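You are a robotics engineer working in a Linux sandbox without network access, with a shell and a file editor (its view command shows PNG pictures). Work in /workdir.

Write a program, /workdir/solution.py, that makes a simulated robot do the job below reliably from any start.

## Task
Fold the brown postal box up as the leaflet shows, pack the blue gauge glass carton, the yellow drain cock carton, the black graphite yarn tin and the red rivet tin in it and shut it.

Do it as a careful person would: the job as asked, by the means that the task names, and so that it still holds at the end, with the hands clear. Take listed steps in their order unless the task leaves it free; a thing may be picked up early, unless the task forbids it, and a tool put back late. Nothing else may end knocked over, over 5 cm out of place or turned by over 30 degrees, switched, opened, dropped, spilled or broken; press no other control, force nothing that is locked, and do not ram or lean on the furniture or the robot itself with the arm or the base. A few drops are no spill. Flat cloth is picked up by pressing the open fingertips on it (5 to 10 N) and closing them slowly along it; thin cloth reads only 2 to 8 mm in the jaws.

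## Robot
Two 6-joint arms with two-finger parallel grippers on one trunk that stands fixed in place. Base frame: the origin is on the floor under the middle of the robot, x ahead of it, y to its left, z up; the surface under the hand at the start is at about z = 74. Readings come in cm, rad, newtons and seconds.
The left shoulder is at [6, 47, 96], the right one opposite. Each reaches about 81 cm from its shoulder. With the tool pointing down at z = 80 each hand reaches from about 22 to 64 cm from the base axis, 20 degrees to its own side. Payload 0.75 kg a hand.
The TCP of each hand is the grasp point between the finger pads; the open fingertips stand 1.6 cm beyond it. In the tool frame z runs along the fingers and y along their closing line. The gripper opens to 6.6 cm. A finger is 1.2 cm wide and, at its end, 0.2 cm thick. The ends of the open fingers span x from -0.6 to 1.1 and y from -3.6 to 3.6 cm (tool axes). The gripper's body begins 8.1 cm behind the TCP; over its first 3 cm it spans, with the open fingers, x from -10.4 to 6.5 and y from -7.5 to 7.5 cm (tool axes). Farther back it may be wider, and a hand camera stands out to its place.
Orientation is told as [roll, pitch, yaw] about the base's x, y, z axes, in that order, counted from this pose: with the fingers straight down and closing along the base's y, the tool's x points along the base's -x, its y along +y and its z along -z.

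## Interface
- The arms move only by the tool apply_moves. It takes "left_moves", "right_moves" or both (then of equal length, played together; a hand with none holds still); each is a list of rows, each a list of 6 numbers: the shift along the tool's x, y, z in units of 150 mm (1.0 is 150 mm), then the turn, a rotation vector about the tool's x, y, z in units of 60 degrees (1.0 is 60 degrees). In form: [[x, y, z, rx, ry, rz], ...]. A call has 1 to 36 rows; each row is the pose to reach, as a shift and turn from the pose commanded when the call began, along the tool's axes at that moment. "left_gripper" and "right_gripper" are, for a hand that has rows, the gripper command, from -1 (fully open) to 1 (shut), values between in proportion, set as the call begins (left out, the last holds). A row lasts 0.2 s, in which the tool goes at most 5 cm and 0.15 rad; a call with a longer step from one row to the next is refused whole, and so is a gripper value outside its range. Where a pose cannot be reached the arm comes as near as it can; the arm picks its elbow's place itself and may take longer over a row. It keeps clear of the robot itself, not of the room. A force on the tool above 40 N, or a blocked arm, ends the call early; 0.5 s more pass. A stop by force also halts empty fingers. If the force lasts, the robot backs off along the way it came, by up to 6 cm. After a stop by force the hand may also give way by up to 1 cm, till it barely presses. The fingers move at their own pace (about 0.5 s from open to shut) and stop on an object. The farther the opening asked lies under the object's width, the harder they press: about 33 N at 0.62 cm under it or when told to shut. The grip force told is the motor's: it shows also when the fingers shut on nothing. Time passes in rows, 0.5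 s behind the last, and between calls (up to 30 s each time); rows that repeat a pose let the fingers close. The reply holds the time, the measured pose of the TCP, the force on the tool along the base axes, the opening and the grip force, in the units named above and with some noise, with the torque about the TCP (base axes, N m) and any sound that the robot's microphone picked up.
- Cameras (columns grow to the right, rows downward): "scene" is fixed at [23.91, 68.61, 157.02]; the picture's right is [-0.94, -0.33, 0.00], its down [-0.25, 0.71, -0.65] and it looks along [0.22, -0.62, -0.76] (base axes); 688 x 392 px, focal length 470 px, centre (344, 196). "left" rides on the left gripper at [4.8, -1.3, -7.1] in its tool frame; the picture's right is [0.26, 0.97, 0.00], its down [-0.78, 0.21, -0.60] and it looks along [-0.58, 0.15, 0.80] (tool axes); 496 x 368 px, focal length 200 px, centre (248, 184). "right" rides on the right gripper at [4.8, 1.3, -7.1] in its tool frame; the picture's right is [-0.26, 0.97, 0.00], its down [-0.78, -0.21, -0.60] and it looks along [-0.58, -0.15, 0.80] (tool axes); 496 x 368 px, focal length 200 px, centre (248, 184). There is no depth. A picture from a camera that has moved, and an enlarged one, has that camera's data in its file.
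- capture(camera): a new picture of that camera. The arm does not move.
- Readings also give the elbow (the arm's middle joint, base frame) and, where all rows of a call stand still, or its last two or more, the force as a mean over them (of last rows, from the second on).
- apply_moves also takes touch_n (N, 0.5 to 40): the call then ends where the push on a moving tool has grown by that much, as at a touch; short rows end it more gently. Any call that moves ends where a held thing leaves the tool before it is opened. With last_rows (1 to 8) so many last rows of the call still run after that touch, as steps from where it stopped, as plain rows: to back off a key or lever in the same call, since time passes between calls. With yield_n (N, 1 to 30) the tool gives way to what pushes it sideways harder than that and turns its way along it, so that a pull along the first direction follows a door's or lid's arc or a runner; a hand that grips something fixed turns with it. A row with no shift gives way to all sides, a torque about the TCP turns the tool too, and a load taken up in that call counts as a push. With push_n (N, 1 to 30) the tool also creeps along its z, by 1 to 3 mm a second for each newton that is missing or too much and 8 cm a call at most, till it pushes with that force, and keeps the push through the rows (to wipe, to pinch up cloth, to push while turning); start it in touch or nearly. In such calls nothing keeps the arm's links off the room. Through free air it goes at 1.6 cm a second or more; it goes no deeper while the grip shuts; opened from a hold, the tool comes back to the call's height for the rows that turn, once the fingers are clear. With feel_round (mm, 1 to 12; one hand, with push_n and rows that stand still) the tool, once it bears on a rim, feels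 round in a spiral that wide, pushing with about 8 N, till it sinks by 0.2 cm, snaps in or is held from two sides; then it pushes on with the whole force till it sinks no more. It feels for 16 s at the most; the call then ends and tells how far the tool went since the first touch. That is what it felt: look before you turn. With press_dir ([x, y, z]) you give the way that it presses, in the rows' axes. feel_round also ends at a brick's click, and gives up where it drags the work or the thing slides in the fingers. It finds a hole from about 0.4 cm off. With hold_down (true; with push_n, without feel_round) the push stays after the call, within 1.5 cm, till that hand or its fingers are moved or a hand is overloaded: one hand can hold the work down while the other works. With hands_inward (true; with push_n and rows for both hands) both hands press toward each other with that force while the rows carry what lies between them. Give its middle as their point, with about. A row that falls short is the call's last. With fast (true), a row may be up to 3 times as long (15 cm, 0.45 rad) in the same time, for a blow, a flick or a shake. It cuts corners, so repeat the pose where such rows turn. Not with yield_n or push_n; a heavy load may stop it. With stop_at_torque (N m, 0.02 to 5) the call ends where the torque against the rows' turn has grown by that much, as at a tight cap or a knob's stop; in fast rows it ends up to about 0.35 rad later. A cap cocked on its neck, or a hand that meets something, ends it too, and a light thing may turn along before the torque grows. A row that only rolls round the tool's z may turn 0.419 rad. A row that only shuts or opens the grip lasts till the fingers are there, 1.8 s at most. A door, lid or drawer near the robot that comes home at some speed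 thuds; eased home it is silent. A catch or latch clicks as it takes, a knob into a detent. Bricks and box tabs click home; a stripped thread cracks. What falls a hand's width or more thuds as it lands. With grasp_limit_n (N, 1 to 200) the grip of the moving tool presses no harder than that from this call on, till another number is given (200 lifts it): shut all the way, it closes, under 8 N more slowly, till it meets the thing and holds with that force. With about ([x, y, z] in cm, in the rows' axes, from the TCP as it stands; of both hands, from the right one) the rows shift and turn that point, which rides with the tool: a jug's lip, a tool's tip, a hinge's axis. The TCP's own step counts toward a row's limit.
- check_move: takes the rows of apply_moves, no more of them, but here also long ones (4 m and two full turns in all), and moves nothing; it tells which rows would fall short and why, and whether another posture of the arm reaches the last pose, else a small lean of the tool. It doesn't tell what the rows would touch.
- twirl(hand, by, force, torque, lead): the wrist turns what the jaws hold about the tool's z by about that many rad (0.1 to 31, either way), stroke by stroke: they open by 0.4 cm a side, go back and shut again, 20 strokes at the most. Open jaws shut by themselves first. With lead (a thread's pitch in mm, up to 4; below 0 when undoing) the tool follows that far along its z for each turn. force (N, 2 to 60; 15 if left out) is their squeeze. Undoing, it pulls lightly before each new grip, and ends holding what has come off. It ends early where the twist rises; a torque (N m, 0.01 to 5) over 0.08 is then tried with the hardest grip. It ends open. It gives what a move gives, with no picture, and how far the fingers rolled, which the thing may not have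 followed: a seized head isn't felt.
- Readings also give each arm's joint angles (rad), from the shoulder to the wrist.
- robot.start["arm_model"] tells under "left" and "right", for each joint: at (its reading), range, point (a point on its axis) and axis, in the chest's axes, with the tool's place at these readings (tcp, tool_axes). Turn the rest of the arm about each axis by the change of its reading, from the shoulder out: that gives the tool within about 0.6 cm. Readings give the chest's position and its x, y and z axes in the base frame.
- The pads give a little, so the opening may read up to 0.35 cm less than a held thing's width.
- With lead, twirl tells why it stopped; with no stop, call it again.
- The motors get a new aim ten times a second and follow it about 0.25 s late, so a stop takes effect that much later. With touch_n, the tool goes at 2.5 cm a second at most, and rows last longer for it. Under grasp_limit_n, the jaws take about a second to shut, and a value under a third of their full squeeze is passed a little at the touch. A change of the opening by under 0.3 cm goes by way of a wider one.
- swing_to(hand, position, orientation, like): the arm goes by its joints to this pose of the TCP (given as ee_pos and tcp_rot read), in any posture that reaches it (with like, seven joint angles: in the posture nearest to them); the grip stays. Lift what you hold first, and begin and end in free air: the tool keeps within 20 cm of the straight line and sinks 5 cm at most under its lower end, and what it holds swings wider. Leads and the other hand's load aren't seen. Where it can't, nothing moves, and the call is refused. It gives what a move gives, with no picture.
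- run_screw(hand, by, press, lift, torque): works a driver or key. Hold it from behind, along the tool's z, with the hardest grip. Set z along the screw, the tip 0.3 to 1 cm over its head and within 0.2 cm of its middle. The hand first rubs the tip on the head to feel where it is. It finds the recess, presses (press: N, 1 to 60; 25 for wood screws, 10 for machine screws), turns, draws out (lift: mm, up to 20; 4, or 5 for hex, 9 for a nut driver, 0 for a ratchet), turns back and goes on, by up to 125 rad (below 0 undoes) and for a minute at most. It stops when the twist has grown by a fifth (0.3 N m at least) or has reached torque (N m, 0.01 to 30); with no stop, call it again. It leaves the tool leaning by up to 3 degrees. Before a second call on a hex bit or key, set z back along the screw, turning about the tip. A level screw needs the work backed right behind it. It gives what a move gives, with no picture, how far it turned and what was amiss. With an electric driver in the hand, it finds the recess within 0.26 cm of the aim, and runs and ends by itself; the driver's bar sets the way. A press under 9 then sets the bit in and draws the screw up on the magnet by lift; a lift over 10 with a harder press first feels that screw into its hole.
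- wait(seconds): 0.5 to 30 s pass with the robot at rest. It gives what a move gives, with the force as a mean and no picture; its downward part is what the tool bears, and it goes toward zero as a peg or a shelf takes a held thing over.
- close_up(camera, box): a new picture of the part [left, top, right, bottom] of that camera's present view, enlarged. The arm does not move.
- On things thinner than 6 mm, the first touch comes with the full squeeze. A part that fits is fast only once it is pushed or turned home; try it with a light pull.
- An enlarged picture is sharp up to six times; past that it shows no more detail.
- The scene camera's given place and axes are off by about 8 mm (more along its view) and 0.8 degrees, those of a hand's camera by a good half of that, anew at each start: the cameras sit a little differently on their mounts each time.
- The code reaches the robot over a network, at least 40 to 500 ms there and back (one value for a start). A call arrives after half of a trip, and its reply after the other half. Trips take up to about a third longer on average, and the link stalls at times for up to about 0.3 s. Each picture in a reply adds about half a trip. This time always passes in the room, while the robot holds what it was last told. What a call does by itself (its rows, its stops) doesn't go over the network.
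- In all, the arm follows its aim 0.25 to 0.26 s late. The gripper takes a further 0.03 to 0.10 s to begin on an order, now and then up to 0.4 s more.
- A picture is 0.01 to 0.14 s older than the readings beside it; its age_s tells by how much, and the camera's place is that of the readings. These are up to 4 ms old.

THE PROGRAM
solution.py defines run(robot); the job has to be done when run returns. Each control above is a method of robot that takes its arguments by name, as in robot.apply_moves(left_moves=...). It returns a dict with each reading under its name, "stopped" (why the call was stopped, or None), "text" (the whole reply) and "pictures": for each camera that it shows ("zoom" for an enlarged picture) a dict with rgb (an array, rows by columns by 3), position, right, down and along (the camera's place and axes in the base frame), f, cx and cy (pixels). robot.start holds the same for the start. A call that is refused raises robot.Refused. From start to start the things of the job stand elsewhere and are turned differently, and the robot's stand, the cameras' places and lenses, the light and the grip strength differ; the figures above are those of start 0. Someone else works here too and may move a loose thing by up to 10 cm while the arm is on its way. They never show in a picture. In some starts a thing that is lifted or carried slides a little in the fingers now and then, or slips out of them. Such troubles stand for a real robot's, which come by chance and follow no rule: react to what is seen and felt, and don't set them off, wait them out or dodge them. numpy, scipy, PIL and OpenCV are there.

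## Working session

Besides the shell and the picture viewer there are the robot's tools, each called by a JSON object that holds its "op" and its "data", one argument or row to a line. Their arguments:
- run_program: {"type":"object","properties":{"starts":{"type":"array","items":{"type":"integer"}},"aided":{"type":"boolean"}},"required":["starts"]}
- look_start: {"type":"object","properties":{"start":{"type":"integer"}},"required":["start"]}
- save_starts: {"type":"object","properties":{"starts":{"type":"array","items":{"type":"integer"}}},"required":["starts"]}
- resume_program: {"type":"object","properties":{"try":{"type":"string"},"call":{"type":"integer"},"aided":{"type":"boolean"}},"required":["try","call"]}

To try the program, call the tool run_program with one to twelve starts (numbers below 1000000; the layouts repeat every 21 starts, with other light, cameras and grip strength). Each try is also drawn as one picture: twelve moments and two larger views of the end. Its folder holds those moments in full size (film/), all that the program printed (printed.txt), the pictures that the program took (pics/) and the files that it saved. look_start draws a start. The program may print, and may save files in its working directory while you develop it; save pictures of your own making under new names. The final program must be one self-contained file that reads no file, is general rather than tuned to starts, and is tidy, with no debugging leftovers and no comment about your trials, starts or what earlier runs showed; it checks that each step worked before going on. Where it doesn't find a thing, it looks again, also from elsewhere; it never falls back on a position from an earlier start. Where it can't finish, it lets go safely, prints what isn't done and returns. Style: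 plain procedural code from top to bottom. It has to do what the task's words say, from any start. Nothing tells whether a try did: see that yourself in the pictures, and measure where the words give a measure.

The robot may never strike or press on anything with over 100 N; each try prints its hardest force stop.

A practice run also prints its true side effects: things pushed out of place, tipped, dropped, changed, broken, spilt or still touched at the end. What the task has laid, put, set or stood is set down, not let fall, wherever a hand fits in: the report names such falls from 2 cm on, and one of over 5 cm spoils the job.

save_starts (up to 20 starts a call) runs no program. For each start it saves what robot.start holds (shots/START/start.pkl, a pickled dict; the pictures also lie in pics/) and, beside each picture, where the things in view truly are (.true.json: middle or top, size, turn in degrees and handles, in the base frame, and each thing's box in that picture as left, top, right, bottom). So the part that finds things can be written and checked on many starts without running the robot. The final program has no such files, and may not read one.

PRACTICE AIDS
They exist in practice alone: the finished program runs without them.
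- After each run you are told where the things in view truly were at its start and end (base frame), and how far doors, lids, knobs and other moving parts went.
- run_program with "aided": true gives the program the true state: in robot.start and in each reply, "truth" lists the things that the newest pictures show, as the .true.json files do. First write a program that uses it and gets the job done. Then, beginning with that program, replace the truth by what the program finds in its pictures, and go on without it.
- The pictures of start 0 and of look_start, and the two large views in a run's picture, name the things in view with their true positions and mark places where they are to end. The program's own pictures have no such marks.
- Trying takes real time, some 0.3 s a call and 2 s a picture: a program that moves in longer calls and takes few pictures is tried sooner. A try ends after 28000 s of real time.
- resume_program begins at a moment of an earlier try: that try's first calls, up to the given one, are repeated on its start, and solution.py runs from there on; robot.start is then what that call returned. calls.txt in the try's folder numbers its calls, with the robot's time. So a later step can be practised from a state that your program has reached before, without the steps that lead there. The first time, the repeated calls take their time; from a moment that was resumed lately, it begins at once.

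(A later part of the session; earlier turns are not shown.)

```bash
cd /workdir; sed -n 1,300p dev/v3/d_steps.py
```

```text
# ---------------------------------------------------------------- finding the box

def begin(robot):
    start = robot.start
    state['scene place'] = start['pictures']['scene']['position']
    state.update(robot=robot, chest=np.array(start['chest position'], float),
                 arms={hand: {key: np.array(value, float) for key, value in start['arm_model'][hand].items()}
                       for hand in HANDS},
                 errors={camera: np.zeros(len(spread)) for camera, spread in ERROR_SPREAD.items()})
    note(start)
    for hand in HANDS:
        take_up(hand)


def view_from(hand, target, azimuth, lean, camera, distance):
    """Look at the target with the fingers leaning toward azimuth, or as near to that as the arm reaches."""
    toward = unit((target - SHOULDER[hand]) * [1, 1, 0])
    for share in np.arange(0, 1.01, 0.1):
        R = axes((1 - share) * leaning(level(azimuth), lean) + share * leaning(toward, 50), level(camera))
        pose = target - R @ (distance * unit([-0.35, 0, 1]) + [4.8, 0, -7.1]), R
        if posture_for(hand, [shifted(pose, 2 * toward)])[1] and pose[0][2] > BENCH + 12:
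            swing(hand, pose)
            note(state['robot'].wait(seconds=0.5))
            return [look(hand)]
    return []


def calibrate():
    """Find the flat blank and look at it from many sides, to learn how far arms and cameras are off."""
    for _ in range(3):
        park('left')
        park('right')
        state['scene'] = first = look('scene')
        box = refine(search_place(BOX, [first], 18, 60), [first])[0]
        views = [first]
        for way in ((-90, 48, 180, 32), (0, 35, 180, 32), (0, 35, 90, 32), (-90, 15, 90, 32),
                    (90, 30, 180, 30), (180, 15, 180, 34), (-90, 30, -110, 32), (0, 0, 180, 38)):
            views += view_from('left', box_point(box, 4, 0), *way)
        park('left')
        for way in ((90, 50, -90, 36), (90, 45, 180, 34), (60, 20, 180, 36), (90, 25, -20, 36),
                    (120, 25, -90, 36), (20, 40, -130, 34)):
            views += view_from('right', box_point(box, 2, -6), *way)
        park('right')
        views.append(look('scene'))
        if agreement(box, views[-1:])[0] > 0.8 * agreement(box, [first])[0]:
            box, counts = fit_errors(box, views)
            log('calibrated', angles(box), counts)  #DEV
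            good = [view['camera'] for view, count in zip(views, counts) if count > 20]
            if min(good.count(hand) for hand in HANDS) >= 4:
                return BOX.update(box)
    raise Failed('the blank was not found')


def box_surroundings():
    return np.vstack([edges_of(BOX, Z)[0] + 5 * way for way in (X, -X, Y, -Y)])


def locate(*flaps):
    """Look where the box is and how these flaps stand; if it is not where it should be, search wider."""
    _, U, V = box_axes(BOX)
    camera = V if BOX['yaw'] > 45 else -V
    views = view_from('left', box_point(BOX, 3, 0) + 4 * camera, 0, 0, np.degrees(np.arctan2(camera[1], camera[0])), 42)
    views.append(look_closely(box_surroundings()))
    for distance, degrees in ((3.75, 10), (15, 50)):
        box = fit_box(views, flaps, distance, degrees)
        good, bad = agreement(box, views)
        dev_located(box, views, flaps, f'{good:.0f}/{bad:.0f}')  #DEV
        if good > 40 and bad < 0.4 * good:
            return BOX.update(box)
        park('left')
        views.append(look('scene'))
        if opening('right') > 1.5 or state['right'][0][2] > BENCH + 15:
            views += view_from('right', box_point(BOX, 0, 0), 90, 40, -90, 45)
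            park('right')
    raise Failed('the box was not found')


def work(what, step, done, *flaps):
    """Do a step, and do it again till it runs through and the pictures show it done."""
    for _ in range(4):
        dev_checkpoint(what)  #DEV
        try:
            step()
            locate(*flaps)
            if done():
                return
        except (Failed, state['robot'].Refused) as trouble:
            print(f'Trying again to {what}: {trouble}')
            log('FAILED', trouble)  #DEV
            clear_hands()
            BOX['tilt'] = 0.0
            locate(*flaps)
    raise Failed(f'could not {what}')


def stands_at(place):
    return np.hypot(BOX['x'] - place['x'], BOX['y'] - place['y']) < 2.0 and abs(BOX['yaw'] - place['yaw']) < 7


# ---------------------------------------------------------------- sides and ears

FLAT_PLACE = {'x': 37.0, 'y': 31.0, 'yaw': 0.0}


def hold_pose(u):
    """The right hand's pose with its fingertips on the flat right side, and how far it has to lean."""
    tip = box_point(BOX, u, -12.8, CARD)
    way = unit((tip - SHOULDER['right']) * [1, 1, 0])
    lean = lean_for('right', tip, way, least=30)
    return tip_pose(tip, axes(leaning(way, lean), -way)), lean


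def hold_down(u):
    """The right hand presses the right side onto the bench, and goes on pressing."""
    pose = hold_pose(u)[0]
    park('left')
    swing('right', shifted(pose, 10 * Z))
    go('right', shifted(pose, 2 * Z), step=2, width=0, hold=1)
    go('right', shifted(state['right'], pose[0] - measured('right')[0]), step=1.0, hold=1)
    bear_down('right', 20, 7, hold_down=True)
    status('hold', ['right'])  #DEV
    locate('left side')
    if np.abs(in_box(fingertip('right')) - (u, -12.8)).max() > 2.2:
        raise Failed('the right hand has missed the right side')


def edge_pose(u, v, w, skew):
    """The left hand's pose, open and lying low, with its lower fingertip at this place by the left side."""
    _, U, V = box_axes(moved(BOX, (0, 0), skew))
    return tip_pose(box_point(BOX, u, v, w), axes(leaning(-V, 61), -U), 3.3)


def prising_place():
    """Where along the sides both arms have room to work, and how far askew the left hand has to come."""
    def awkwardness(choice):
        u, skew = choice
        p, R = edge_pose(u, 16.5, 0, skew)
        cramped = max(0, 25 - np.linalg.norm(p - 20 * R[:, 2] - SHOULDER['left'])) + max(0, 28 - p[0])
        bent_back = max(0, -12 - BOX['yaw'] - skew) / 4
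        return cramped + bent_back + max(0, hold_pose(u)[1] - 35) / 4 + abs(skew) / 10 + abs(u) / 20

    return min(((u, skew) for u in range(-5, 6) for skew in range(-30, 31, 5)), key=awkwardness)


def slide_to_edge(u, skew):
    """A fingertip of the left hand comes down on the bench and slides up to the blank's left edge."""
    V, start = box_axes(BOX)[2], edge_pose(u, 16.4, 0.3, skew)
    swing('left', shifted(start, 8 * Z))
    go('left', shifted(start, 0.5 * Z), step=1.5, hold=1, width=6.6)
    for _ in range(3):
        if fingertip('left', 3.3)[2] > BENCH + 0.28:
            move('left', shifted(start, -0.9 * Z), step=0.1, touch_n=3)
            log(f"  touch {fingertip('left', 3.3)[2] - BENCH:.2f}")  #DEV
    move('left', shifted(state['left'], 0.1 * Z - (in_box(fingertip('left', 3.3))[1] - 14.4) * V), step=0.3)


def prise_up(u, skew):
    """With the right side held down, a fingertip pushes against the blank's left edge, lifts it by friction
    and buckles the left side, so that its edge stays off the bench."""
    _, U, V = box_axes(BOX)
    slide_to_edge(u, skew)
    push('left', -V, 7, 3)
    edge = fingertip('left', 3.3)
    status(f"poke v={in_box(edge)[1]:.2f} z={edge[2] - BENCH:.2f}", ['left'])  #DEV
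    hinge, shift, aim = edge - 25.1 * V, measured('left')[0] - state['left'][0], state['aim']['left']
    touching = state['left'] = shifted(state['left'], shift)
    aim['command'] = shifted(aim['command'], shift)

    def lifted(angle, inward):
        tip = hinge + (25.1 - min(inward, in_box(edge)[1] - 11.5)) * (cos(angle) * V + sin(angle) * Z)
        return shifted(swung(touching, edge, U, -min(angle, 10)), tip - edge)

    move('left', [lifted(angle, max(angle / 20, 0.31 * angle - 2.35)) for angle in range(1, 19)], hold=1)
    status('lifted', ['left'])  #DEV
    move('left', [lifted(14, 0.5), lifted(9, -1.5), lifted(8, -3), lifted(14, -8)], step=2)


def pinch_pose(box, name, angle, lift, camera, depth=2.8):
    """The hand's pose with a flap between the jaws at this angle, the fingertips depth cm from its crease
    and the crease lift cm above its place."""
    point, out, normal, axis = crease(box, name)
    way = cos(angle) * out + sin(angle) * normal
    return tip_pose(point + lift * Z + depth * way, axes(-way, axis * np.sign(axis @ camera)))


def holds_card(hand):
    return 0.1 < opening(hand) < 1.3


def take(hand, grasp, what, then=(), width=3.2):
    """Come along the fingers to the grasp and pinch the card there."""
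    near, far = (shifted(grasp, -distance * grasp[1][:, 2]) for distance in (4, 9))
    if not posture_for(hand, [far])[1]:
        far = shifted(near, 5 * Z + 2 * unit(SHOULDER[hand] - near[0]))
    swing(hand, far, [grasp, *then])
    go(hand, [near, grasp], step=1.3, width=width, hold=1)
    go(hand, grasp, width=0, hold=3)
    if not holds_card(hand):
        status('not taken', [hand])  #DEV
        raise Failed(f'the {what} is not in the jaws')


def raised(box, tilt, angle, lift, u=0.0, skew=0.0):
    """The left hand's pose at the left side when the floor is tilted about its right crease."""
    _, U, V = box_axes(box)
    p, R = pinch_pose(moved(box, 20.3 * (cos(tilt) - 1) * V + u * U), 'left side', angle, 20.3 * sin(tilt) + lift, -U)
    return swung((p, R), p + R[:, 2], R[:, 1], -skew)


def ways_to(place):
    """The box at even steps on its way to this place."""
    count = int(abs(place['yaw'] - BOX['yaw']) / 15) + 2
    return [with_values(BOX, place, values) for values in np.linspace([BOX[key] for key in place], list(place.values()), count)]


def lift_left_side():
    """Prise the left side up, slip a finger under it, and draw the blank by it to where there is room."""
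    u, skew = prising_place()
    log('  prising', u, skew)  #DEV
    if BOX['left side'] < 30:
        hold_down(u)
        for _ in range(3):
            if BOX['left side'] < 6:
                prise_up(u, skew)
                locate('left side')
        if BOX['left side'] < 6:
            raise Failed('the left side has not come up')
        slide_to_edge(u, skew)
        V = box_axes(BOX)[2]
        path = [shifted(state['left'], up * Z - inward * V) for inward, up in ((0.8, 0.1), (1.8, 1.3), (2.5, 2.1))]
        go('left', path, step=0.6, hold=1)
        go('left', raised(BOX, 11, 29, 0.3, u, skew), step=0.5, hold=3, width=0)
        status('pinched', ['left'])  #DEV
        if not holds_card('left'):
            raise Failed('the left side is not in the jaws')
        let_go('right', 12)
        park('right')
    else:
        take('left', raised(BOX, 0, BOX['left side'], 0.3, u, skew), 'left side', width=4.0)
    path = [raised(box, 0, 85, 0.4, u, skew) for box in ways_to(FLAT_PLACE)]
    BOX.update(FLAT_PLACE, **{'left side': 50.0})
    go('left', path + [raised(BOX, 0, 100, 0.3, u, skew)], step=1.5, angle=0.09, hold=1)
    status('carried', ['left'])  #DEV
    go('left', raised(BOX, 0, 62, 0.3, u, skew), hold=1)
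    release('left', 4.5)


def crease_right_side():
    """While the right hand holds the right side flat, the left one raises the blank by the other side."""
    hold_down(-5)
    bear_down('right', 12, 3, hold_down=True)
    start = BOX['left side']
    take('left', raised(BOX, 0, start, 0.3), 'left side', width=4.0)
    BOX['right side'] = 26.0
    go('left', [raised(BOX, tilt, max(start, tilt + 10), -0.2) for tilt in (12, 25, 35, 45, 55, 65, 72)], step=2, hold=1)
    status('raised', HANDS)  #DEV
    go('left', [raised(BOX, tilt, 80, 0) for tilt in (55, 40, 25)], step=2.5)
    let_go('right', 16)
    park('right')
    go('left', raised(BOX, 0, 80, 0.8), step=1)


def fold_side(name):
    """Pinch a side, fold it over as far as the gripper's body allows, and let it spring back."""
    def pinch(angle):
        return shifted(pinch_pose(BOX, name, angle, 0.2, -X), -4 * box_axes(BOX)[1] * (name == 'right side'))

    if BOX['right side'] < 14:
        crease_right_side()
        name, start = 'left side', 80
    else:
        start = max(40, BOX[name])
        take('left', pinch(start), name, [pinch(90), pinch(147)], 4.0)
    BOX[name] = 75.0
    go('left', [pinch(angle) for angle in steps(start, 147, 7)], hold=3)
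    status(name, ['left'])  #DEV
    go('left', [pinch(angle) for angle in steps(147, 98, 7)], hold=1)
    release('left', 4.5, 8)


def ear_pose(name, angle, side=None):
    """The hand's pose with an ear between the jaws, the fingers coming down along its crease."""
    point, flat, normal, axis = crease({**BOX, PANELS[name][0]: side} if side else BOX, name)
    up, way = axis * np.sign(axis[2]), cos(angle) * flat + sin(angle) * normal
    return tip_pose(point + 3.6 * way + 0.9 * up, axes(-up, way))


def fold_ear(name, strokes):
    """Roll an ear about its crease. That leans outward meanwhile, so the bench keeps the box from turning along."""
    path = [ear_pose(name, angle, 72) for angle in steps(BOX[name], 160, 6.5)]
    take('left', ear_pose(name, BOX[name]), name, path)
    BOX[name] = 80.0 + 4 * strokes
    go('left', path, hold=5)
    for _ in range(strokes - 1):
        go('left', [ear_pose(name, angle, 72) for angle in np.r_[steps(160, 95, 6.5), steps(95, 160, 6.5)]], hold=5)
    status(name, ['left'])  #DEV
    go('left', [ear_pose(name, 135, 74), ear_pose(name, 112, 82)], hold=1)
    release('left', 4.5)
```

```bash
cd /workdir; sed -n 300,569p dev/v3/d_steps.py
```

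```text
    release('left', 4.5)


# ---------------------------------------------------------------- the front wall

TURNED_PLACE = {'x': 40.0, 'y': 27.0, 'yaw': 90.0}


def left_hold(box, angle, lift=0.0):
    """The left hand's pose with the left side between the jaws, its body slanting toward the box's back."""
    U = box_axes(box)[1]
    point, out, normal, _ = crease(box, 'left side')
    up = cos(angle) * out + sin(angle) * normal
    return tip_pose(point + 3 * U + 1.8 * up + lift * Z, axes(-cos(22) * up - sin(22) * U, -U))


def carry_box(place):
    """The left hand takes the box by its left side and slides it to this place."""
    angle = BOX['left side']
    path = [left_hold(box, angle + 4, 0.3) for box in ways_to(place)]
    take('left', left_hold(BOX, angle), 'left side', path)
    BOX.update(place)
    go('left', path + [left_hold(BOX, angle + 4)], step=1.3, angle=0.07, hold=1)
    status('carried', ['left'])  #DEV


def turn_box():
    carry_box(TURNED_PLACE)
    release('left', 2.5)


def tip_forward():
    """Tip the box forward by an ear: the bench bends the front wall up."""
    name, V = 'left front ear', box_axes(BOX)[2]
    grasp = shifted(ear_pose(name, 88, 86), -0.1 * Z)
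    path = [swung(grasp, crease(BOX, 'front wall')[0] + 0.2 * Z, V, -angle) for angle in np.linspace(0, 46, 7)]
    take('left', shifted(ear_pose(name, BOX[name]), -0.4 * Z), name, path)
    BOX['front wall'] = 19.0
    go('left', path, step=2.5, angle=0.09, hold=2)
    status('tipped', ['left'])  #DEV
    go('left', path[-2::-1], step=2.5, hold=1)
    release('left', 2.5)


def pusher(tip, lean, width=0.0, slant=0):
    """The right hand's pose with the back of its far fingertip at tip, leaning as little as it can."""
    _, U, V = box_axes(BOX)
    lean = lean_for('right', tip - width / 2 * U + 21.6 * sin(slant) * V, U, least=lean, reach=57.2)
    R = axes(leaning(U, lean) * cos(slant) - sin(slant) * V, V)
    return tip_pose(tip, R, np.sign(R[:, 1] @ U) * (width / 2 + 0.2))


def at(u, w):
    """The place where the right hand works on the front wall."""
    return box_point(BOX, u, 5.5, w)


def hold_box(angles):
    """The left hand presses the box onto the bench. Look where that, with its flaps at these angles, stands."""
    bear_down('left', 14, 5, hold_down=True)
    status('held', HANDS)  #DEV
    views = [look('left'), look_closely(box_surroundings())]
    box = refine(search_place({**BOX, **angles}, views, 3, 7.5), views)[0]
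    dev_located(box, views, (), 0)  #DEV
    BOX.update({key: box[key] for key in ('x', 'y', 'yaw')})


def raise_front_wall():
    """A finger of the right hand lifts the front wall, and the left hand draws the box up against it."""
    carry_box({'x': 41.0, 'y': 24.0, 'yaw': 90.0})
    swing('right', pusher(at(-18.9, 10), 12), [pusher(at(-8, 4), 14)])
    go('right', pusher(at(-18.9, 4), 12), step=1.5, width=0, hold=1)
    trim('right')
    go('right', [pusher(at(u, w), 12) for u, w in ((-18.9, 1.7), (-17.7, 1.7))], step=0.6, hold=1)
    go('right', [pusher(at(u, w), 12) for u, w in ((-17.0, 2.6), (-16.0, 4.1), (-14.7, 5.8))], step=0.6, hold=1)
    status('up', HANDS)  #DEV
    go('right', pusher(at(-14.0, 6.6), 12, 5.8), width=5.8, step=1.5, hold=2)
    BOX['y'] -= 9
    go('left', left_hold(BOX, 78), step=0.8, other=pusher(at(-9.0, 7.5), 10, 5.8), hold=1)
    status('dragged', HANDS)  #DEV
    BOX['x'] -= 3.5
    go('left', left_hold(BOX, 92), angle=0.06, other=pusher(at(-8.6, 7.8), 10, 5.8), hold=1)
    hold_box({'left side': 91.0, 'front wall': 78.0, 'wall top': 8.0, 'inner wall': 7.0})


def roll_inner_wall():
    """The far finger rolls the inner wall over the ears, and both fingers come down astride the front wall."""
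    def on_inner_wall(angles, far):
        return on_panel(with_values(BOX, ('front wall', 'wall top', 'inner wall'), angles), 'inner wall', -13.14 - far, 5.5, -CARD / 2)

    trim('right')
    go('right', [pusher(on_inner_wall(angles, 3.6), 10, 5.8) for angles in ((88, 15, 10), (90, 30, 20))], step=0.6, hold=1)
    status('bent', HANDS)  #DEV
    go('right', [pusher(on_inner_wall(angles, 3.5), 14, 5.8) for angles in ((90, 44, 34), (90, 54, 42))], step=0.6, hold=1)
    status('over', HANDS)  #DEV
    for u, w, lean, width, slant in ((-3.6, 4.0, 12, 4.9, 0), (-4.1, 3.3, 6, 4.3, 4), (-3.9, 2.4, 0, 4.6, 12),
                                     (-4.6, 1.2, 0, 4.0, 12)):
        shove('right', pusher(at(u, w), lean, width, slant), width=width, step=0.6, hold=1)
        status(f'down {w}', HANDS)  #DEV


def squeeze_front_wall():
    """The jaws squeeze both walls together while the left hand tips the box, so that they press low on
    the inner wall. Then they drag it down till its tabs click into the floor."""
    _, U, V = box_axes(BOX)

    def astride(tilt, u, w, **options):
        tip = on_panel({**BOX, 'tilt': tilt * 0.7}, 'base', u, 5.5, w)
        held = swung(left_hold(BOX, 91, 0.4), box_point(BOX, -7.8, 0), V, -tilt)
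        shove('right', pusher(tip, 0, 0, 12), width=0, step=0.6, hold=4, other=swung(held, held[0], V, tilt / 2), **options)
        status(f'astride {u} {tilt}', HANDS)  #DEV

    state['heard'] = ''
    for _ in range(4):
        shove('right', pusher(at(-7.0, 0.9), 0, 0, 12), width=0, hold=4)
        status('squeezed', HANDS)  #DEV
        if fingertip('right')[2] < BENCH + 2.3:
            astride(12, -7.0, 0.3, grasp_limit_n=13)
            astride(25, -7.1, 0.0)
            astride(25, -7.3, 0.3, grasp_limit_n=200)
            astride(12, -7.2, 0.8)
            if opening('right') < 1.1:
                break
        shove('right', pusher(at(-5.0, 1.0), 0, 3.4, 12), width=3.4, hold=3, other=left_hold(BOX, 91))
        status('reopened', HANDS)  #DEV
    else:
        raise Failed('the inner wall does not go down')
    for squeeze in (15, 13, 11):
        if 'click' not in state['heard']:
            push('right', unit(-Z - 0.35 * U), 12, 6, width=0, grasp_limit_n=squeeze)
            status('seated', HANDS)  #DEV
    move('right', state['right'], width=2.5, hold=3, grasp_limit_n=200)
    let_go('right', 10)
    move('left', left_hold(BOX, 90), hold=1)


WALL_FOLDED = {'front wall': 90.0, 'wall top': 80.0, 'inner wall': 100.0, 'left side': 89.0, 'right side': 89.0,
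               'left front ear': 90.0, 'right front ear': 90.0}


def press_wall_top(hand, v):
    """Press the inner wall right down into its slots."""
    U, tip = box_axes(BOX)[1], box_point(BOX, -6.85, v, 5.2)
    pose = tip_pose(tip, axes(leaning(U, lean_for(hand, tip, U) if hand == 'right' else -6), -U))
    swing(hand, shifted(pose, 7 * Z))
    go(hand, shifted(pose, 1.5 * Z), step=1.5, width=0, hold=1)
    trim(hand)
    go(hand, shifted(pose, 0.2 * Z), hold=1)
    bear_down(hand, 20, 9)
    status('pressed', [hand])  #DEV
    let_go(hand, 12)


def fold_front_wall():
    raise_front_wall()
    roll_inner_wall()
    squeeze_front_wall()
    hold_box(WALL_FOLDED)
    for _ in range(3):
        press_wall_top('right', 5.5)
        if 'click' in state['heard']:
            break
        take('right', pusher(at(-7.2, 1.4), 0, 0, 12), 'front wall', width=3.0)
        status('pinched', ['right'])  #DEV
        release('right', 3.0)
    BOX.update(WALL_FOLDED)
    release('left', 2.2)
    park('right')


# ---------------------------------------------------------------- back wall, wings and tuck flap

PACKING_PLACE = {'x': 38.5, 'y': 15.5, 'yaw': 90.0}


def front_grasp(box):
    """The right hand's pose with the finished front wall between its jaws."""
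    _, V, up = panel_frames(box)['base'][0].T
    return tip_pose(on_panel(box, 'base', -7.33, 4, 1.6), axes(-cos(12) * up - sin(12) * V, V))


def hold_front_wall():
    """The right hand holds the box by its front wall, tipped forward a little, as its reach demands."""
    if BOX['tilt'] == 0 or not holds_card('right'):
        tilt = max(12, lean_for('right', box_point(BOX, -7.33, 8.5, 1.6), box_axes(BOX)[1]) + 2)
        take('right', front_grasp({**BOX, 'tilt': tilt}), 'front wall', width=4.5)
        BOX.update(PACKING_PLACE, tilt=11.0)
        go('right', front_grasp({**BOX, 'tilt': 12}), step=1, hold=1)


def raise_back_wall():
    """The right hand tips the box forward, so that the left gets under the lid and pushes the back wall up."""
    hold_front_wall()
    _, U, V = box_axes(BOX)

    def behind(radius, angle, tilt, lean=60):
        tip = on_panel({**BOX, 'tilt': tilt, 'back wall': angle, 'lid': 0}, 'lid', 7.66 + radius, 3, -0.3)
        return tip_pose(tip, axes(leaning(-U, lean), V))

    go('right', front_grasp({**BOX, 'tilt': 20}), hold=1)
    under = behind(17, -15, 20)
    swing('left', shifted(under, 11 * U + 20 * Z), [under, behind(7, 95, 12, 50)])
    go('left', [shifted(under, 11 * U + 3 * Z), shifted(under, 8 * U), under], step=3, width=0)
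    BOX['back wall'] = 39.0
    go('left', [behind(17, angle, 20) for angle in (0, 15, 30, 40)], step=2.5)
    go('left', behind(13, 62, 12), step=2, other=front_grasp({**BOX, 'tilt': 12}))
    status('rising', HANDS)  #DEV
    go('left', [behind(radius, angle, 12, 55) for radius, angle in ((10, 74), (7.5, 86), (6.5, 100))], step=1.2, hold=2)
    status('upright', HANDS)  #DEV
    path = [behind(radius, angle, 12) for radius, angle in ((12, 70), (17, 50), (21, 35), (28, 30))]
    go('left', path + [shifted(path[-1], 10 * Z)], step=2.5)


def wing_pose(name, angle):
    """The hand's pose with a wing's front end between the jaws, the fingers slanting from along its crease."""
    point, flat, normal, _ = crease(BOX, name)
    ahead, way = panel_frames(BOX)['lid'][0][:, 0], cos(angle) * flat + sin(angle) * normal
    slant = np.interp(angle, [20, 100], [0, 25])
    return point + 3.5 * ahead + 2.8 * way, axes(-cos(slant) * ahead - sin(slant) * way, way)


def fold_wing(name):
    hold_front_wall()
    path = [wing_pose(name, angle) for angle in steps(BOX[name], 165, 7)]
    take('left', wing_pose(name, BOX[name]), name, path, 6.0)
    BOX.update({name: 87.0, 'tuck flap': -4.0})
    go('left', path, hold=3)
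    go('left', [wing_pose(name, angle) for angle in np.r_[steps(165, 100, 7), steps(100, 165, 7)]], hold=3)
    status(name, HANDS)  #DEV
    go('left', [wing_pose(name, angle) for angle in steps(165, 92, 7)], hold=1)
    release('left', 3.5, 8)


def fold_tuck_flap():
    """Pinch the tuck flap and fold it over, lowering the lid meanwhile to keep clear of the right hand."""
    hold_front_wall()
    V, start = box_axes(BOX)[2], BOX['tuck flap']

    def pinch(angle, level_till):
        back_wall = np.interp(angle, [level_till, 122], [BOX['back wall'], 24])
        return pinch_pose({**BOX, 'back wall': back_wall, 'lid': -4}, 'tuck flap', angle, 0, V, 1.8)

    path = [pinch(angle, 50) for angle in steps(start, 122, 7)]
    take('left', pinch_pose(BOX, 'tuck flap', start, 0, V, 1.8), 'tuck flap', path, 6.0)
    BOX['tuck flap'] = 64.0
    go('left', path, hold=3)
    status('tuck', HANDS)  #DEV
    go('left', [pinch(angle, 85) for angle in steps(122, 85, 7)], hold=1)
    release('left', 5)
    move('right', front_grasp({**BOX, 'tilt': 7}), hold=1)
    release('right', 3, 12)
    park('right')
    BOX.update({'tilt': 0.0, 'back wall': 34.0})


def fold_box():
    sides = 'left side', 'right side'
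    work('lift the left side', lift_left_side, lambda: BOX['left side'] > 35 and stands_at(FLAT_PLACE), 'left side')
    for name in sides:
        work(f'fold the {name}', lambda: fold_side(name), lambda: BOX[name] > 66, *sides)
    for name, strokes in (('left front ear', 1), ('right front ear', 1), ('left back ear', 3), ('right back ear', 3)):
        work(f'fold the {name}', lambda: fold_ear(name, strokes), lambda: BOX[name] > 60, name, *sides)
    work('turn the box', turn_box, lambda: stands_at(TURNED_PLACE), *sides)
    work('crease the front wall', tip_forward, lambda: BOX['front wall'] > 12, 'front wall', *sides)
    work('fold the front wall', fold_front_wall, lambda: BOX['front wall'] > 80 and 'click' in state['heard'], 'front wall', *sides)
    work('raise the back wall', raise_back_wall, lambda: BOX['back wall'] > 26, 'back wall')
    for name in ('left lid wing', 'right lid wing'):
        work(f'fold the {name}', lambda: fold_wing(name), lambda: BOX[name] > 65, 'back wall', name, 'tuck flap')
    work('fold the tuck flap', fold_tuck_flap, lambda: BOX['tuck flap'] > 45, 'back wall', 'tuck flap')
    work('press the front wall home', lambda: press_wall_top('left', 0), lambda: BOX['front wall'] > 80, 'front wall', 'back wall')
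```

```bash
cd /workdir; cat dev/v3/e_pack.py; cat dev/v3/y_dev.py; cat /tmp/it.py; cat dev/v3/off.py
```

```text
# ---------------------------------------------------------------- packing

def see_item(name, view, near, distance):
    """Find an item about near, and what it stands on: the box's floor, the bench or the board."""
    score, point, yaw = match_item(name, view, near, distance)
    bench = from_above(view, view['bench'], point, ITEMS[name][0] / 2 + 1).mean()
    height = BENCH + CARD if np.all(np.abs(in_box(point)) < (7, 10)) else BENCH if bench > 0.4 else BOARD
    if height != near[2]:
        score, point, yaw = match_item(name, view, np.array([*point[:2], height]), 2)
    dev_item(name, view, score, point, yaw)  #DEV
    return (point, yaw) if score > (0.25 if view['camera'] in HANDS else 0.15) else None


def search_item(name):
    """Look for an item all over the work place: from the scene camera, then from both hands."""
    middle = np.array([38.0, -2.0, BOARD])
    for camera, y in (('scene', 0), ('right', -12), ('left', 16), ('right', -26), ('left', 32)):
        park('left')
        park('right')
        if camera == 'scene':
            views = [look_closely(middle + 24 * np.array([X, -X, Y, -Y]))]
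        else:
            views = view_from(camera, np.array([38.0, y, BOARD]), 0, 0, -90, 36)
        for view in views:
            found = see_item(name, view, np.array([38.0, y - 2, BOARD]), 22)
            if found:
                return found
    raise Failed(f'the {name} was not found')


def item_axes(hand, name, point, yaw):
    """The hand's axes for taking an item across its width, and how far it has to lean to reach it."""
    toward = unit((point - SHOULDER[hand]) * [1, 1, 0])
    way = level(yaw) * np.sign(level(yaw) @ toward) if 'carton' in name else toward
    lean = lean_for(hand, point + 0.3 * Z, way, reach=55.5)
    return axes(leaning(way, lean), -way), lean


def item_pose(point, R, height=0.0):
    """The pose in which the pads' ends are on the sides of an item that stands so high above point."""
    return point + (1.2 + height) * Z - R @ [0.25, 0, 0.8], R


def pick(hand, name, point, yaw):
    """Hover over an item, follow it by the hand's camera and take it. Returns where it was, or None."""
    width = ITEMS[name][1]
    R = item_axes(hand, name, point, yaw)[0]
    swing(hand, item_pose(point, R, 13), [item_pose(point, R)])
    go(hand, state[hand], width=6.6, hold=3)
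    found = see_item(name, look(hand), point, 12)
    for _ in range(3):
        if not found or item_axes(hand, name, *found)[1] > 30:
            return None
        point, yaw = found
        R = item_axes(hand, name, point, yaw)[0]
        go(hand, [item_pose(point, R, 13), item_pose(point, R, 6)], step=2.5, hold=2)
        found = see_item(name, look(hand), point, 12)
        if found and np.linalg.norm(found[0] - point) < 1.5:
            break
    else:
        return None
    point = found[0]
    go(hand, item_pose(point, R, 2.8), step=1.5, hold=1, width=min(6.6, width + 2.2))
    trim(hand)
    go(hand, item_pose(point, R), step=1, hold=1)
    go(hand, state[hand], width=0, hold=6, grasp_limit_n=16)
    status(f'picked {name}', [hand])  #DEV
    if not width - 0.6 < opening(hand) < width + 0.4:
        raise Failed(f'the {name} is not in the jaws')
    return point


def put(hand, name, start, goal, way):
    """Carry the held item from start to goal, its length along way, and set it down."""
    R0 = state[hand][1]
    heading = -unit(R0[:, 0] * [1, 1, 0])
    R = turn(Z, np.degrees(np.arctan2(np.cross(heading, way)[2], heading @ way))) @ R0
    height = BENCH + 6.6 if hand == 'left' else BOARD + 3.2
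    go(hand, [item_pose(start, R0, height - start[2]), item_pose(goal, R, height - goal[2])], step=2.2, hold=1)
    if opening(hand) < ITEMS[name][1] - 0.8:
        raise Failed(f'the {name} has slipped')
    trim(hand)
    go(hand, item_pose(goal, R, 1.2), step=1.5)
    move(hand, item_pose(goal, R, -0.1), step=0.5, hold=2)
    status(f'put {name}', [hand])  #DEV
    move(hand, state[hand], width=ITEMS[name][1] + 1.3, hold=4, grasp_limit_n=200)
    go(hand, shifted(state[hand], 13 * Z), step=2.5, hold=2)


def pack_item(name, found, spot):
    """The left hand lays an item in the box. One beyond its reach the right hand first moves to spot."""
    set_down = False
    for _ in range(8):
        try:
            point, yaw = found or search_item(name)
            if set_down and point[2] < BOARD and np.all(np.abs(in_box(point) - ITEMS[name][2:]) < 1.2):
                return
            hand = 'left' if item_axes('left', name, point, yaw)[1] < 25 else 'right'
            park(OTHER[hand])
            if hand == 'left':
                locate('back wall')
                goal, way = box_point(BOX, *ITEMS[name][2:], CARD), -box_axes(BOX)[1]
            else:
                goal, way = spot, unit((SHOULDER['left'] - spot) * [1, 1, 0])
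            found, set_down = None, False
            start = pick(hand, name, point, yaw)
            if start is not None:
                put(hand, name, start, goal, way)
                found, set_down = see_item(name, look(hand), goal, 6), True
        except (Failed, state['robot'].Refused) as trouble:
            print(f'Trying again to pack the {name}: {trouble}')
            log('FAILED', trouble)  #DEV
            found = None
            clear_hands()
    raise Failed(f'could not pack the {name}')


def pack():
    places = {name: search_item(name) for name in ITEMS}
    names = sorted(ITEMS, key=lambda name: np.linalg.norm(places[name][0] - SHOULDER['left']))
    for name in names:
        dev_checkpoint(name)  #DEV
        pack_item(name, places[name], places[names[0]][0])


# ---------------------------------------------------------------- shutting the lid

def cradle(back_wall, lid, far=4.6):
    """The left hand's pose with one fingertip so far up the lid and the other behind the back wall."""
    _, U, V = box_axes(BOX)
    bent = {**BOX, 'back wall': back_wall, 'lid': lid}
    upper = on_panel(bent, 'lid', 12.47 + far, 0, -CARD / 2)
    across = upper - on_panel(bent, 'back wall', 11.07, 0, -CARD / 2)
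    R = axes(leaning(-U, min(58, np.degrees(np.arctan2(across[2], -across @ U)))), V)
    return tip_pose(upper, R, np.sign(R[2, 1]) * 2.4)


def lower_lid():
    """A fingertip of the right hand stops the box from sliding, while the left pushes the back wall up
    and brings the lid down till its wings are inside the sides."""
    _, U, V = box_axes(BOX)
    stop = tip_pose(box_point(BOX, -8.0, 2, 2.5), axes(leaning(U, 48), V))
    swing('right', shifted(stop, -4 * U + 8 * Z))
    go('right', [shifted(stop, -2 * U), stop], step=1.5, width=0, hold=1)
    start, lid = BOX['back wall'], BOX['lid']
    under = cradle(start - 12, lid, 13)
    swing('left', shifted(under, 9 * U + 20 * Z), [under, cradle(90, 40), cradle(90, 90)])
    go('left', [shifted(under, 9 * U + 3 * Z), shifted(under, 4 * U), under], step=3, width=4.6)
    BOX.update({'back wall': 55.0, 'lid': 35.0})
    go('left', [cradle(max(start, angle), lid, far) for angle, far in ((40, 12), (58, 10), (72, 7.7), (84, 5.7))], step=1.5)
    go('left', [cradle(92, max(lid, angle)) for angle in (15, 30, 40, 50, 60, 68)], step=0.6, angle=0.07, hold=1)
    status('lowered', HANDS)  #DEV


def tuck_in():
    """The right fingertip bends the tuck flap in behind the front wall, and the left presses the lid home."""
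    U = box_axes(BOX)[1]

    def on_tuck(lid, angle, far):
        tip = on_panel({**BOX, 'back wall': 90, 'lid': lid, 'tuck flap': angle}, 'tuck flap', 26.72 + far, 2, -0.25)
        return tip_pose(tip, state['right'][1])

    first = on_tuck(67, BOX['tuck flap'], 2.0)
    go('right', [shifted(state['right'], -2.5 * U), shifted(first, -2.5 * U + 0.5 * Z)], step=1.5, hold=1)
    go('right', [on_tuck(67, angle, 2.0) for angle in steps(BOX['tuck flap'] - 10, 108, 10)], step=0.5, hold=1)
    status('pushed', HANDS)  #DEV
    go('right', on_tuck(79, 108, 1.9), step=0.5, other=cradle(91, 87), hold=2)
    status('entered', HANDS)  #DEV
    go('right', shifted(state['right'], -3 * U + 2 * Z), other=cradle(91, 90), step=1.5, hold=1)
    go('left', cradle(91, 92), step=0.5, hold=3)
    status('home', HANDS)  #DEV
    go('left', shifted(state['left'], 3 * U + 12 * Z), step=1.5)
    go('right', shifted(state['right'], -4 * U + 8 * Z))
    park('right')
    BOX.update({'back wall': 90.0, 'lid': 90.0, 'tuck flap': 90.0})


def press_lid():
    """Press the lid's front edge down till it is level with the walls."""
    pose = tip_pose(box_point(BOX, -5.0, 0, 4.95), axes(-Z, -box_axes(BOX)[1]))
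    swing('left', shifted(pose, 9 * Z))
    go('left', shifted(pose, 2.5 * Z), step=1.5, width=0, hold=1)
    trim('left')
    go('left', pose, step=0.5, hold=3)
    status('lid pressed', ['left'])  #DEV
    go('left', shifted(pose, 10 * Z))


def shut_lid():
    lower_lid()
    tuck_in()
    press_lid()


def shut():
    locate('back wall')
    work('shut the lid', shut_lid, lambda: BOX['lid'] > 80 and BOX['back wall'] > 80, 'lid', 'back wall')


def run(robot):
    begin(robot)
    stages = [('fold the box', fold_box), ('pack the four things', pack), ('shut the box', shut)]
    try:
        calibrate()
        while stages:
            stages[0][1]()
            stages.pop(0)
    except (Failed, robot.Refused) as trouble:
        print(f"Stopped: {trouble}. Not done: {', '.join(what for what, _ in stages)}.")
    clear_hands()


import pickle, os, time
np.set_printoptions(precision=2,suppress=True,linewidth=200)
LOG=open('log.txt','w'); STATES={}; TR={}; DEV={'calls':0,'pics':0}
def log(*a):
    print(*a,file=LOG); LOG.flush()
def short(k): return ''.join(w[0] for w in k.split()) if k!='lid' else k
def dev_note(r):
    DEV['calls']+=1
    seen=[]
    for o in r.get('truth',[]) or []:
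        k=o['name'].replace('brown postal box ','').replace('lid flap','tuck flap'); TR[k]=o; seen.append(k)
    DEV['seen']=seen
def dev_row(hand,pose,angles,reached):
    if not reached: DEV['unreached']=pose[0]
def dev_moved(hand,goal,options):
    r=state['reading']
    if 'unreached' in DEV: log('  !! IK',hand,DEV.pop('unreached'),joints(hand))
    if r['stopped'] and 'touch_n' not in options: log('  !! STOP',hand,f"#{DEV['calls']-1}",r['stopped'][:100])
    p,R=measured(hand); e=np.linalg.norm(p-goal[0]); a=np.degrees(np.linalg.norm(rotation_vector(R.T@goal[1])))
    if not r['stopped'] and 'push_n' not in options and (e>1.5 or a>5): log(f'  !! short {hand} {p-goal[0]} {a:.0f}deg goal {goal[0]} #{DEV["calls"]-1}')
    odd=[l[:150] for l in r['text'].split('\n') if not l.startswith(('stop','left_','right_','clock','chest','left joints','right joints'))]
    if odd and odd!=DEV.get('odd'): log('  text',odd); DEV['odd']=odd
    if 0 and any(w in r['text'].lower() for w in('sound','click','thud')): log('  sound t=',r['clock'],[l for l in r['text'].split('\n') if any(w in l.lower() for w in('sound','click','thud'))])
    keep()
def keep():
    STATES[state['reading']['clock']]=pickle.dumps((lean_state(),TR,DEV,BOX))
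def save_states(): pickle.dump(STATES,open('states.pkl','wb'))
def dev_resume(robot,folder):
    st=pickle.load(open(folder+'/states.pkl','rb')); k=min(st,key=lambda c:abs(c-robot.start['clock']))
    a,b,c,d=pickle.loads(st[k]); BOX.update(d); state.update(a); TR.update(b); DEV.update(c); STATES.update({c:v for c,v in st.items() if c<=k}); log('resumed',k,robot.start['clock'])
    for h in HANDS:
        if h not in state['aim']: state['aim'][h]={'command':as_read(h,state[h],joints(h)),'drift':np.zeros(7)}
def angles(box=None):
    if box: return f"{box['x']:.1f} {box['y']:.1f} {box['yaw']:.1f} "+' '.join(f"{short(k)}={box[k]:.0f}" for k in PANELS if abs(box.get(k,0))>1.4)
    return ' '.join(f"{short(k)}={TR[k]['now']:.0f}" for k in PANELS if k in DEV['seen'] and 'now' in TR[k] and abs(TR[k]['now'])>1.4)
def status(tag='',hands=()):
    r=state['reading']; b=TR.get('brown postal box',{})
    s=f"[{tag}] #{DEV['calls']-1} t={r['clock']}"
    if b: s+=f" box={b.get('centre')} {b.get('yaw',-90)+90:.0f}{' tilt=%d'%b['tilt'] if b['tilt'] else ''} {angles()}"
    for h in hands:
        p,R=measured(h); pc,Rc=state[h]
        s+=f" | {h[0]} off={(p-pc).round(1)}{'' if not state['trim'][h].any() else ' trim=%s'%state['trim'][h].round(1)} F={np.array(r.get(h+'_mean force',r[h+'_contact_force'])).round(0)} w={r[h+'_gripper_width']}"
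    log(s)
def dev_look(camera,reply,name=None):
    dev_note(reply); DEV['pics']+=1
    pic=reply['pictures'].get(camera) or reply['pictures']['zoom']
    pickle.dump({'pic':pic,'cam':camera,'state':lean_state(),'box':dict(BOX),'reading':{k:v for k,v in state['reading'].items() if k not in('pictures','truth')},'truth':TR,'seen':DEV['seen']},open(f"{name or 'v%02d'%DEV['pics']}.pkl",'wb'))
    if name: cv2.imwrite(name+'.png',pic['rgb'][...,::-1])
def snap(cam,box=None,name=None):
    rb=state['robot']
    dev_look(cam,rb.close_up(camera=cam,box=[int(b) for b in box]) if box is not None else rb.capture(camera=cam),name)
def scene_zoom(P,half,name=None):
    d=placed(state['scene'],state['errors']['scene'])
    u,v=project(d,P); k=half*d['f']/((np.asarray(P)-d['eye'])@d['axes'][:,2])
    return snap('scene',[max(0,u-k*1.75),max(0,v-k),min(688,u+k*1.75),min(392,v+k)],name)
def true_box():
    b=TR['brown postal box']; box={'x':b['centre'][0],'y':b['centre'][1],'yaw':b['yaw']+90,'tilt':0}
    for k in PANELS:
        if k!='base': box[k]=TR[k]['now'] if k in TR else 0.0
    if b['tilt']:
        box['tilt']=b['tilt']; U=box_axes(box)[1]; box=moved(box,7.8*(1-cos(b['tilt']))*U)
    if 'front wall' in DEV['seen'] and not b['tilt']:
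        a=TR['front wall']['axis']; y=np.degrees(np.arctan2(-a[0],a[1]))
        if abs(y-box['yaw'])<1.2: box['yaw']=(y+box['yaw'])/2
    return box
def shot(name,half=16,u=3,v=0):
    scene_zoom(box_point(true_box(),u,v,4),half,name)
def true_look(lid=False):
    if lid:
        R,t=panel_frames(true_box())['lid']; scene_zoom(R@[22,0,0]+t,9)
    return true_box()

def lean_state():
    d={k:v for k,v in state.items() if k not in('robot','reading')}
    if 'scene' in d: d['scene']={k:(v if k not in('rgb','red','card','bench','evidence') else np.broadcast_to(np.uint8(0),(392,688))[:,:] if 0 else None) for k,v in d['scene'].items()}
    return d
def dev_checkpoint(what):
    keep(); save_states(); log(f"--- {what} t={state['reading']['clock']}")
def dev_located(box,views,flaps,share):
    s=f"   seen#{DEV['pics']} {box['x']:.1f} {box['y']:.1f} {box['yaw']:.1f} {share} "
    if TR:
        t=true_box(); s+=f"err={box['x']-t['x']:.1f},{box['y']-t['y']:.1f},{box['yaw']-t['yaw']:.1f} "+' '.join(f"{short(k)}={box[k]:.0f}/{t[k]:.0f}" for k in flaps)+(f" tilt={t['tilt']}" if t['tilt'] else '')
    else: s+=' '.join(f"{short(k)}={box[k]:.0f}" for k in flaps)
    log(s)
    pickle.dump((dict(BOX),box,flaps,len(views)),open(f"loc{DEV['pics']:03d}.pkl",'wb'))
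def dev_item(name,view,score,point,yaw):
    s=f"   item#{DEV['pics']} {name.split()[0]} {view['camera']} {score:.2f} {point.round(1)} {yaw:.0f}"
    if name in TR: s+=f" err={(point-TR[name]['centre']+Z).round(1)} {(yaw-TR[name]['yaw']+90)%180-90:.0f}"+(f" tilt={TR[name]['tilt']}" if TR[name]['tilt'] else '')
    log(s)
T0=time.time()
whole_run=run
def run(robot):
    try:
        if robot.start['clock']>0:
            state['robot']=robot; state['reading']=robot.start; dev_resume(robot,RESUME); dev_note(robot.start); DEV['calls']-=1
            body(robot)
        elif 'fresh' in globals(): begin(robot); fresh(robot)
        else: whole_run(robot)
    finally: save_states(); log('end',state['reading']['clock'],f'real={time.time()-T0:.0f}')
exec(open('/workdir/dev/v3/off.py').read())
rows=[]
for spec in sys.argv[1:]:
    run,n,key=spec.split(':'); name=[k for k in ITEMS if k.startswith(key)][0]
    v=load_view(f'/workdir/runs/{run}/v{int(n):02d}.pkl'); c=np.array(TR[name]['centre'])+[0,0,0.9]
    col,wh=item_maps(v,name)
    rgb=np.dstack([from_above(v,np.float32(v['rgb'][...,k]),c,7) for k in (2,1,0)])
    m=np.dstack([from_above(v,np.float32(a),c,7)*255 for a in (wh,col*0,col)])
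    rows.append(np.vstack([rgb,m])); print(spec,'bench',np.average(v['rgb'].reshape(-1,3),axis=0,weights=v['bench'].ravel()+1e-4).round(),'ring',np.median([rgb[int(70+20*np.sin(a)),int(70+20*np.cos(a))][::-1] for a in np.arange(0,6.2,.2)],axis=0),'mid',rgb[70,70][::-1])
cv2.imwrite('/tmp/m.png',cv2.resize(np.uint8(np.hstack(rows)),None,fx=1.6,fy=1.6))
# offline access to the program
import os,sys,pickle,json,glob,time
os.chdir('/tmp')
for _f in ('a_model','b_arms','c_vision','d_steps','e_pack','y_dev'): exec(compile(open(f'/workdir/dev/v3/{_f}.py').read(),_f,'exec'))
class FakeRobot:
    def __init__(s,start): s.start=start
def load_start(n):
    d=pickle.load(open(f'/workdir/shots/{n}/start.pkl','rb')); begin(FakeRobot(d))
    for f in glob.glob(f'/workdir/shots/{n}/pics/*.true.json'):
        for o in json.load(open(f))['things']: TR[o['name'].replace('brown postal box ','')]=o
    return d
def load_view(path):
    d=pickle.load(open(path,'rb')); state.update(d['state']); state['reading']=d['reading']; TR.clear(); TR.update(d['truth']); DEV['seen']=d['seen']; BOX.update(d.get('box',{}))
    return view_of(d['cam'],d['pic'])
FLAT={'x': 40.0, 'y': 22.0, 'yaw': 0.0, **{name: 0.0 for name in list(PANELS)[1:]}}
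```

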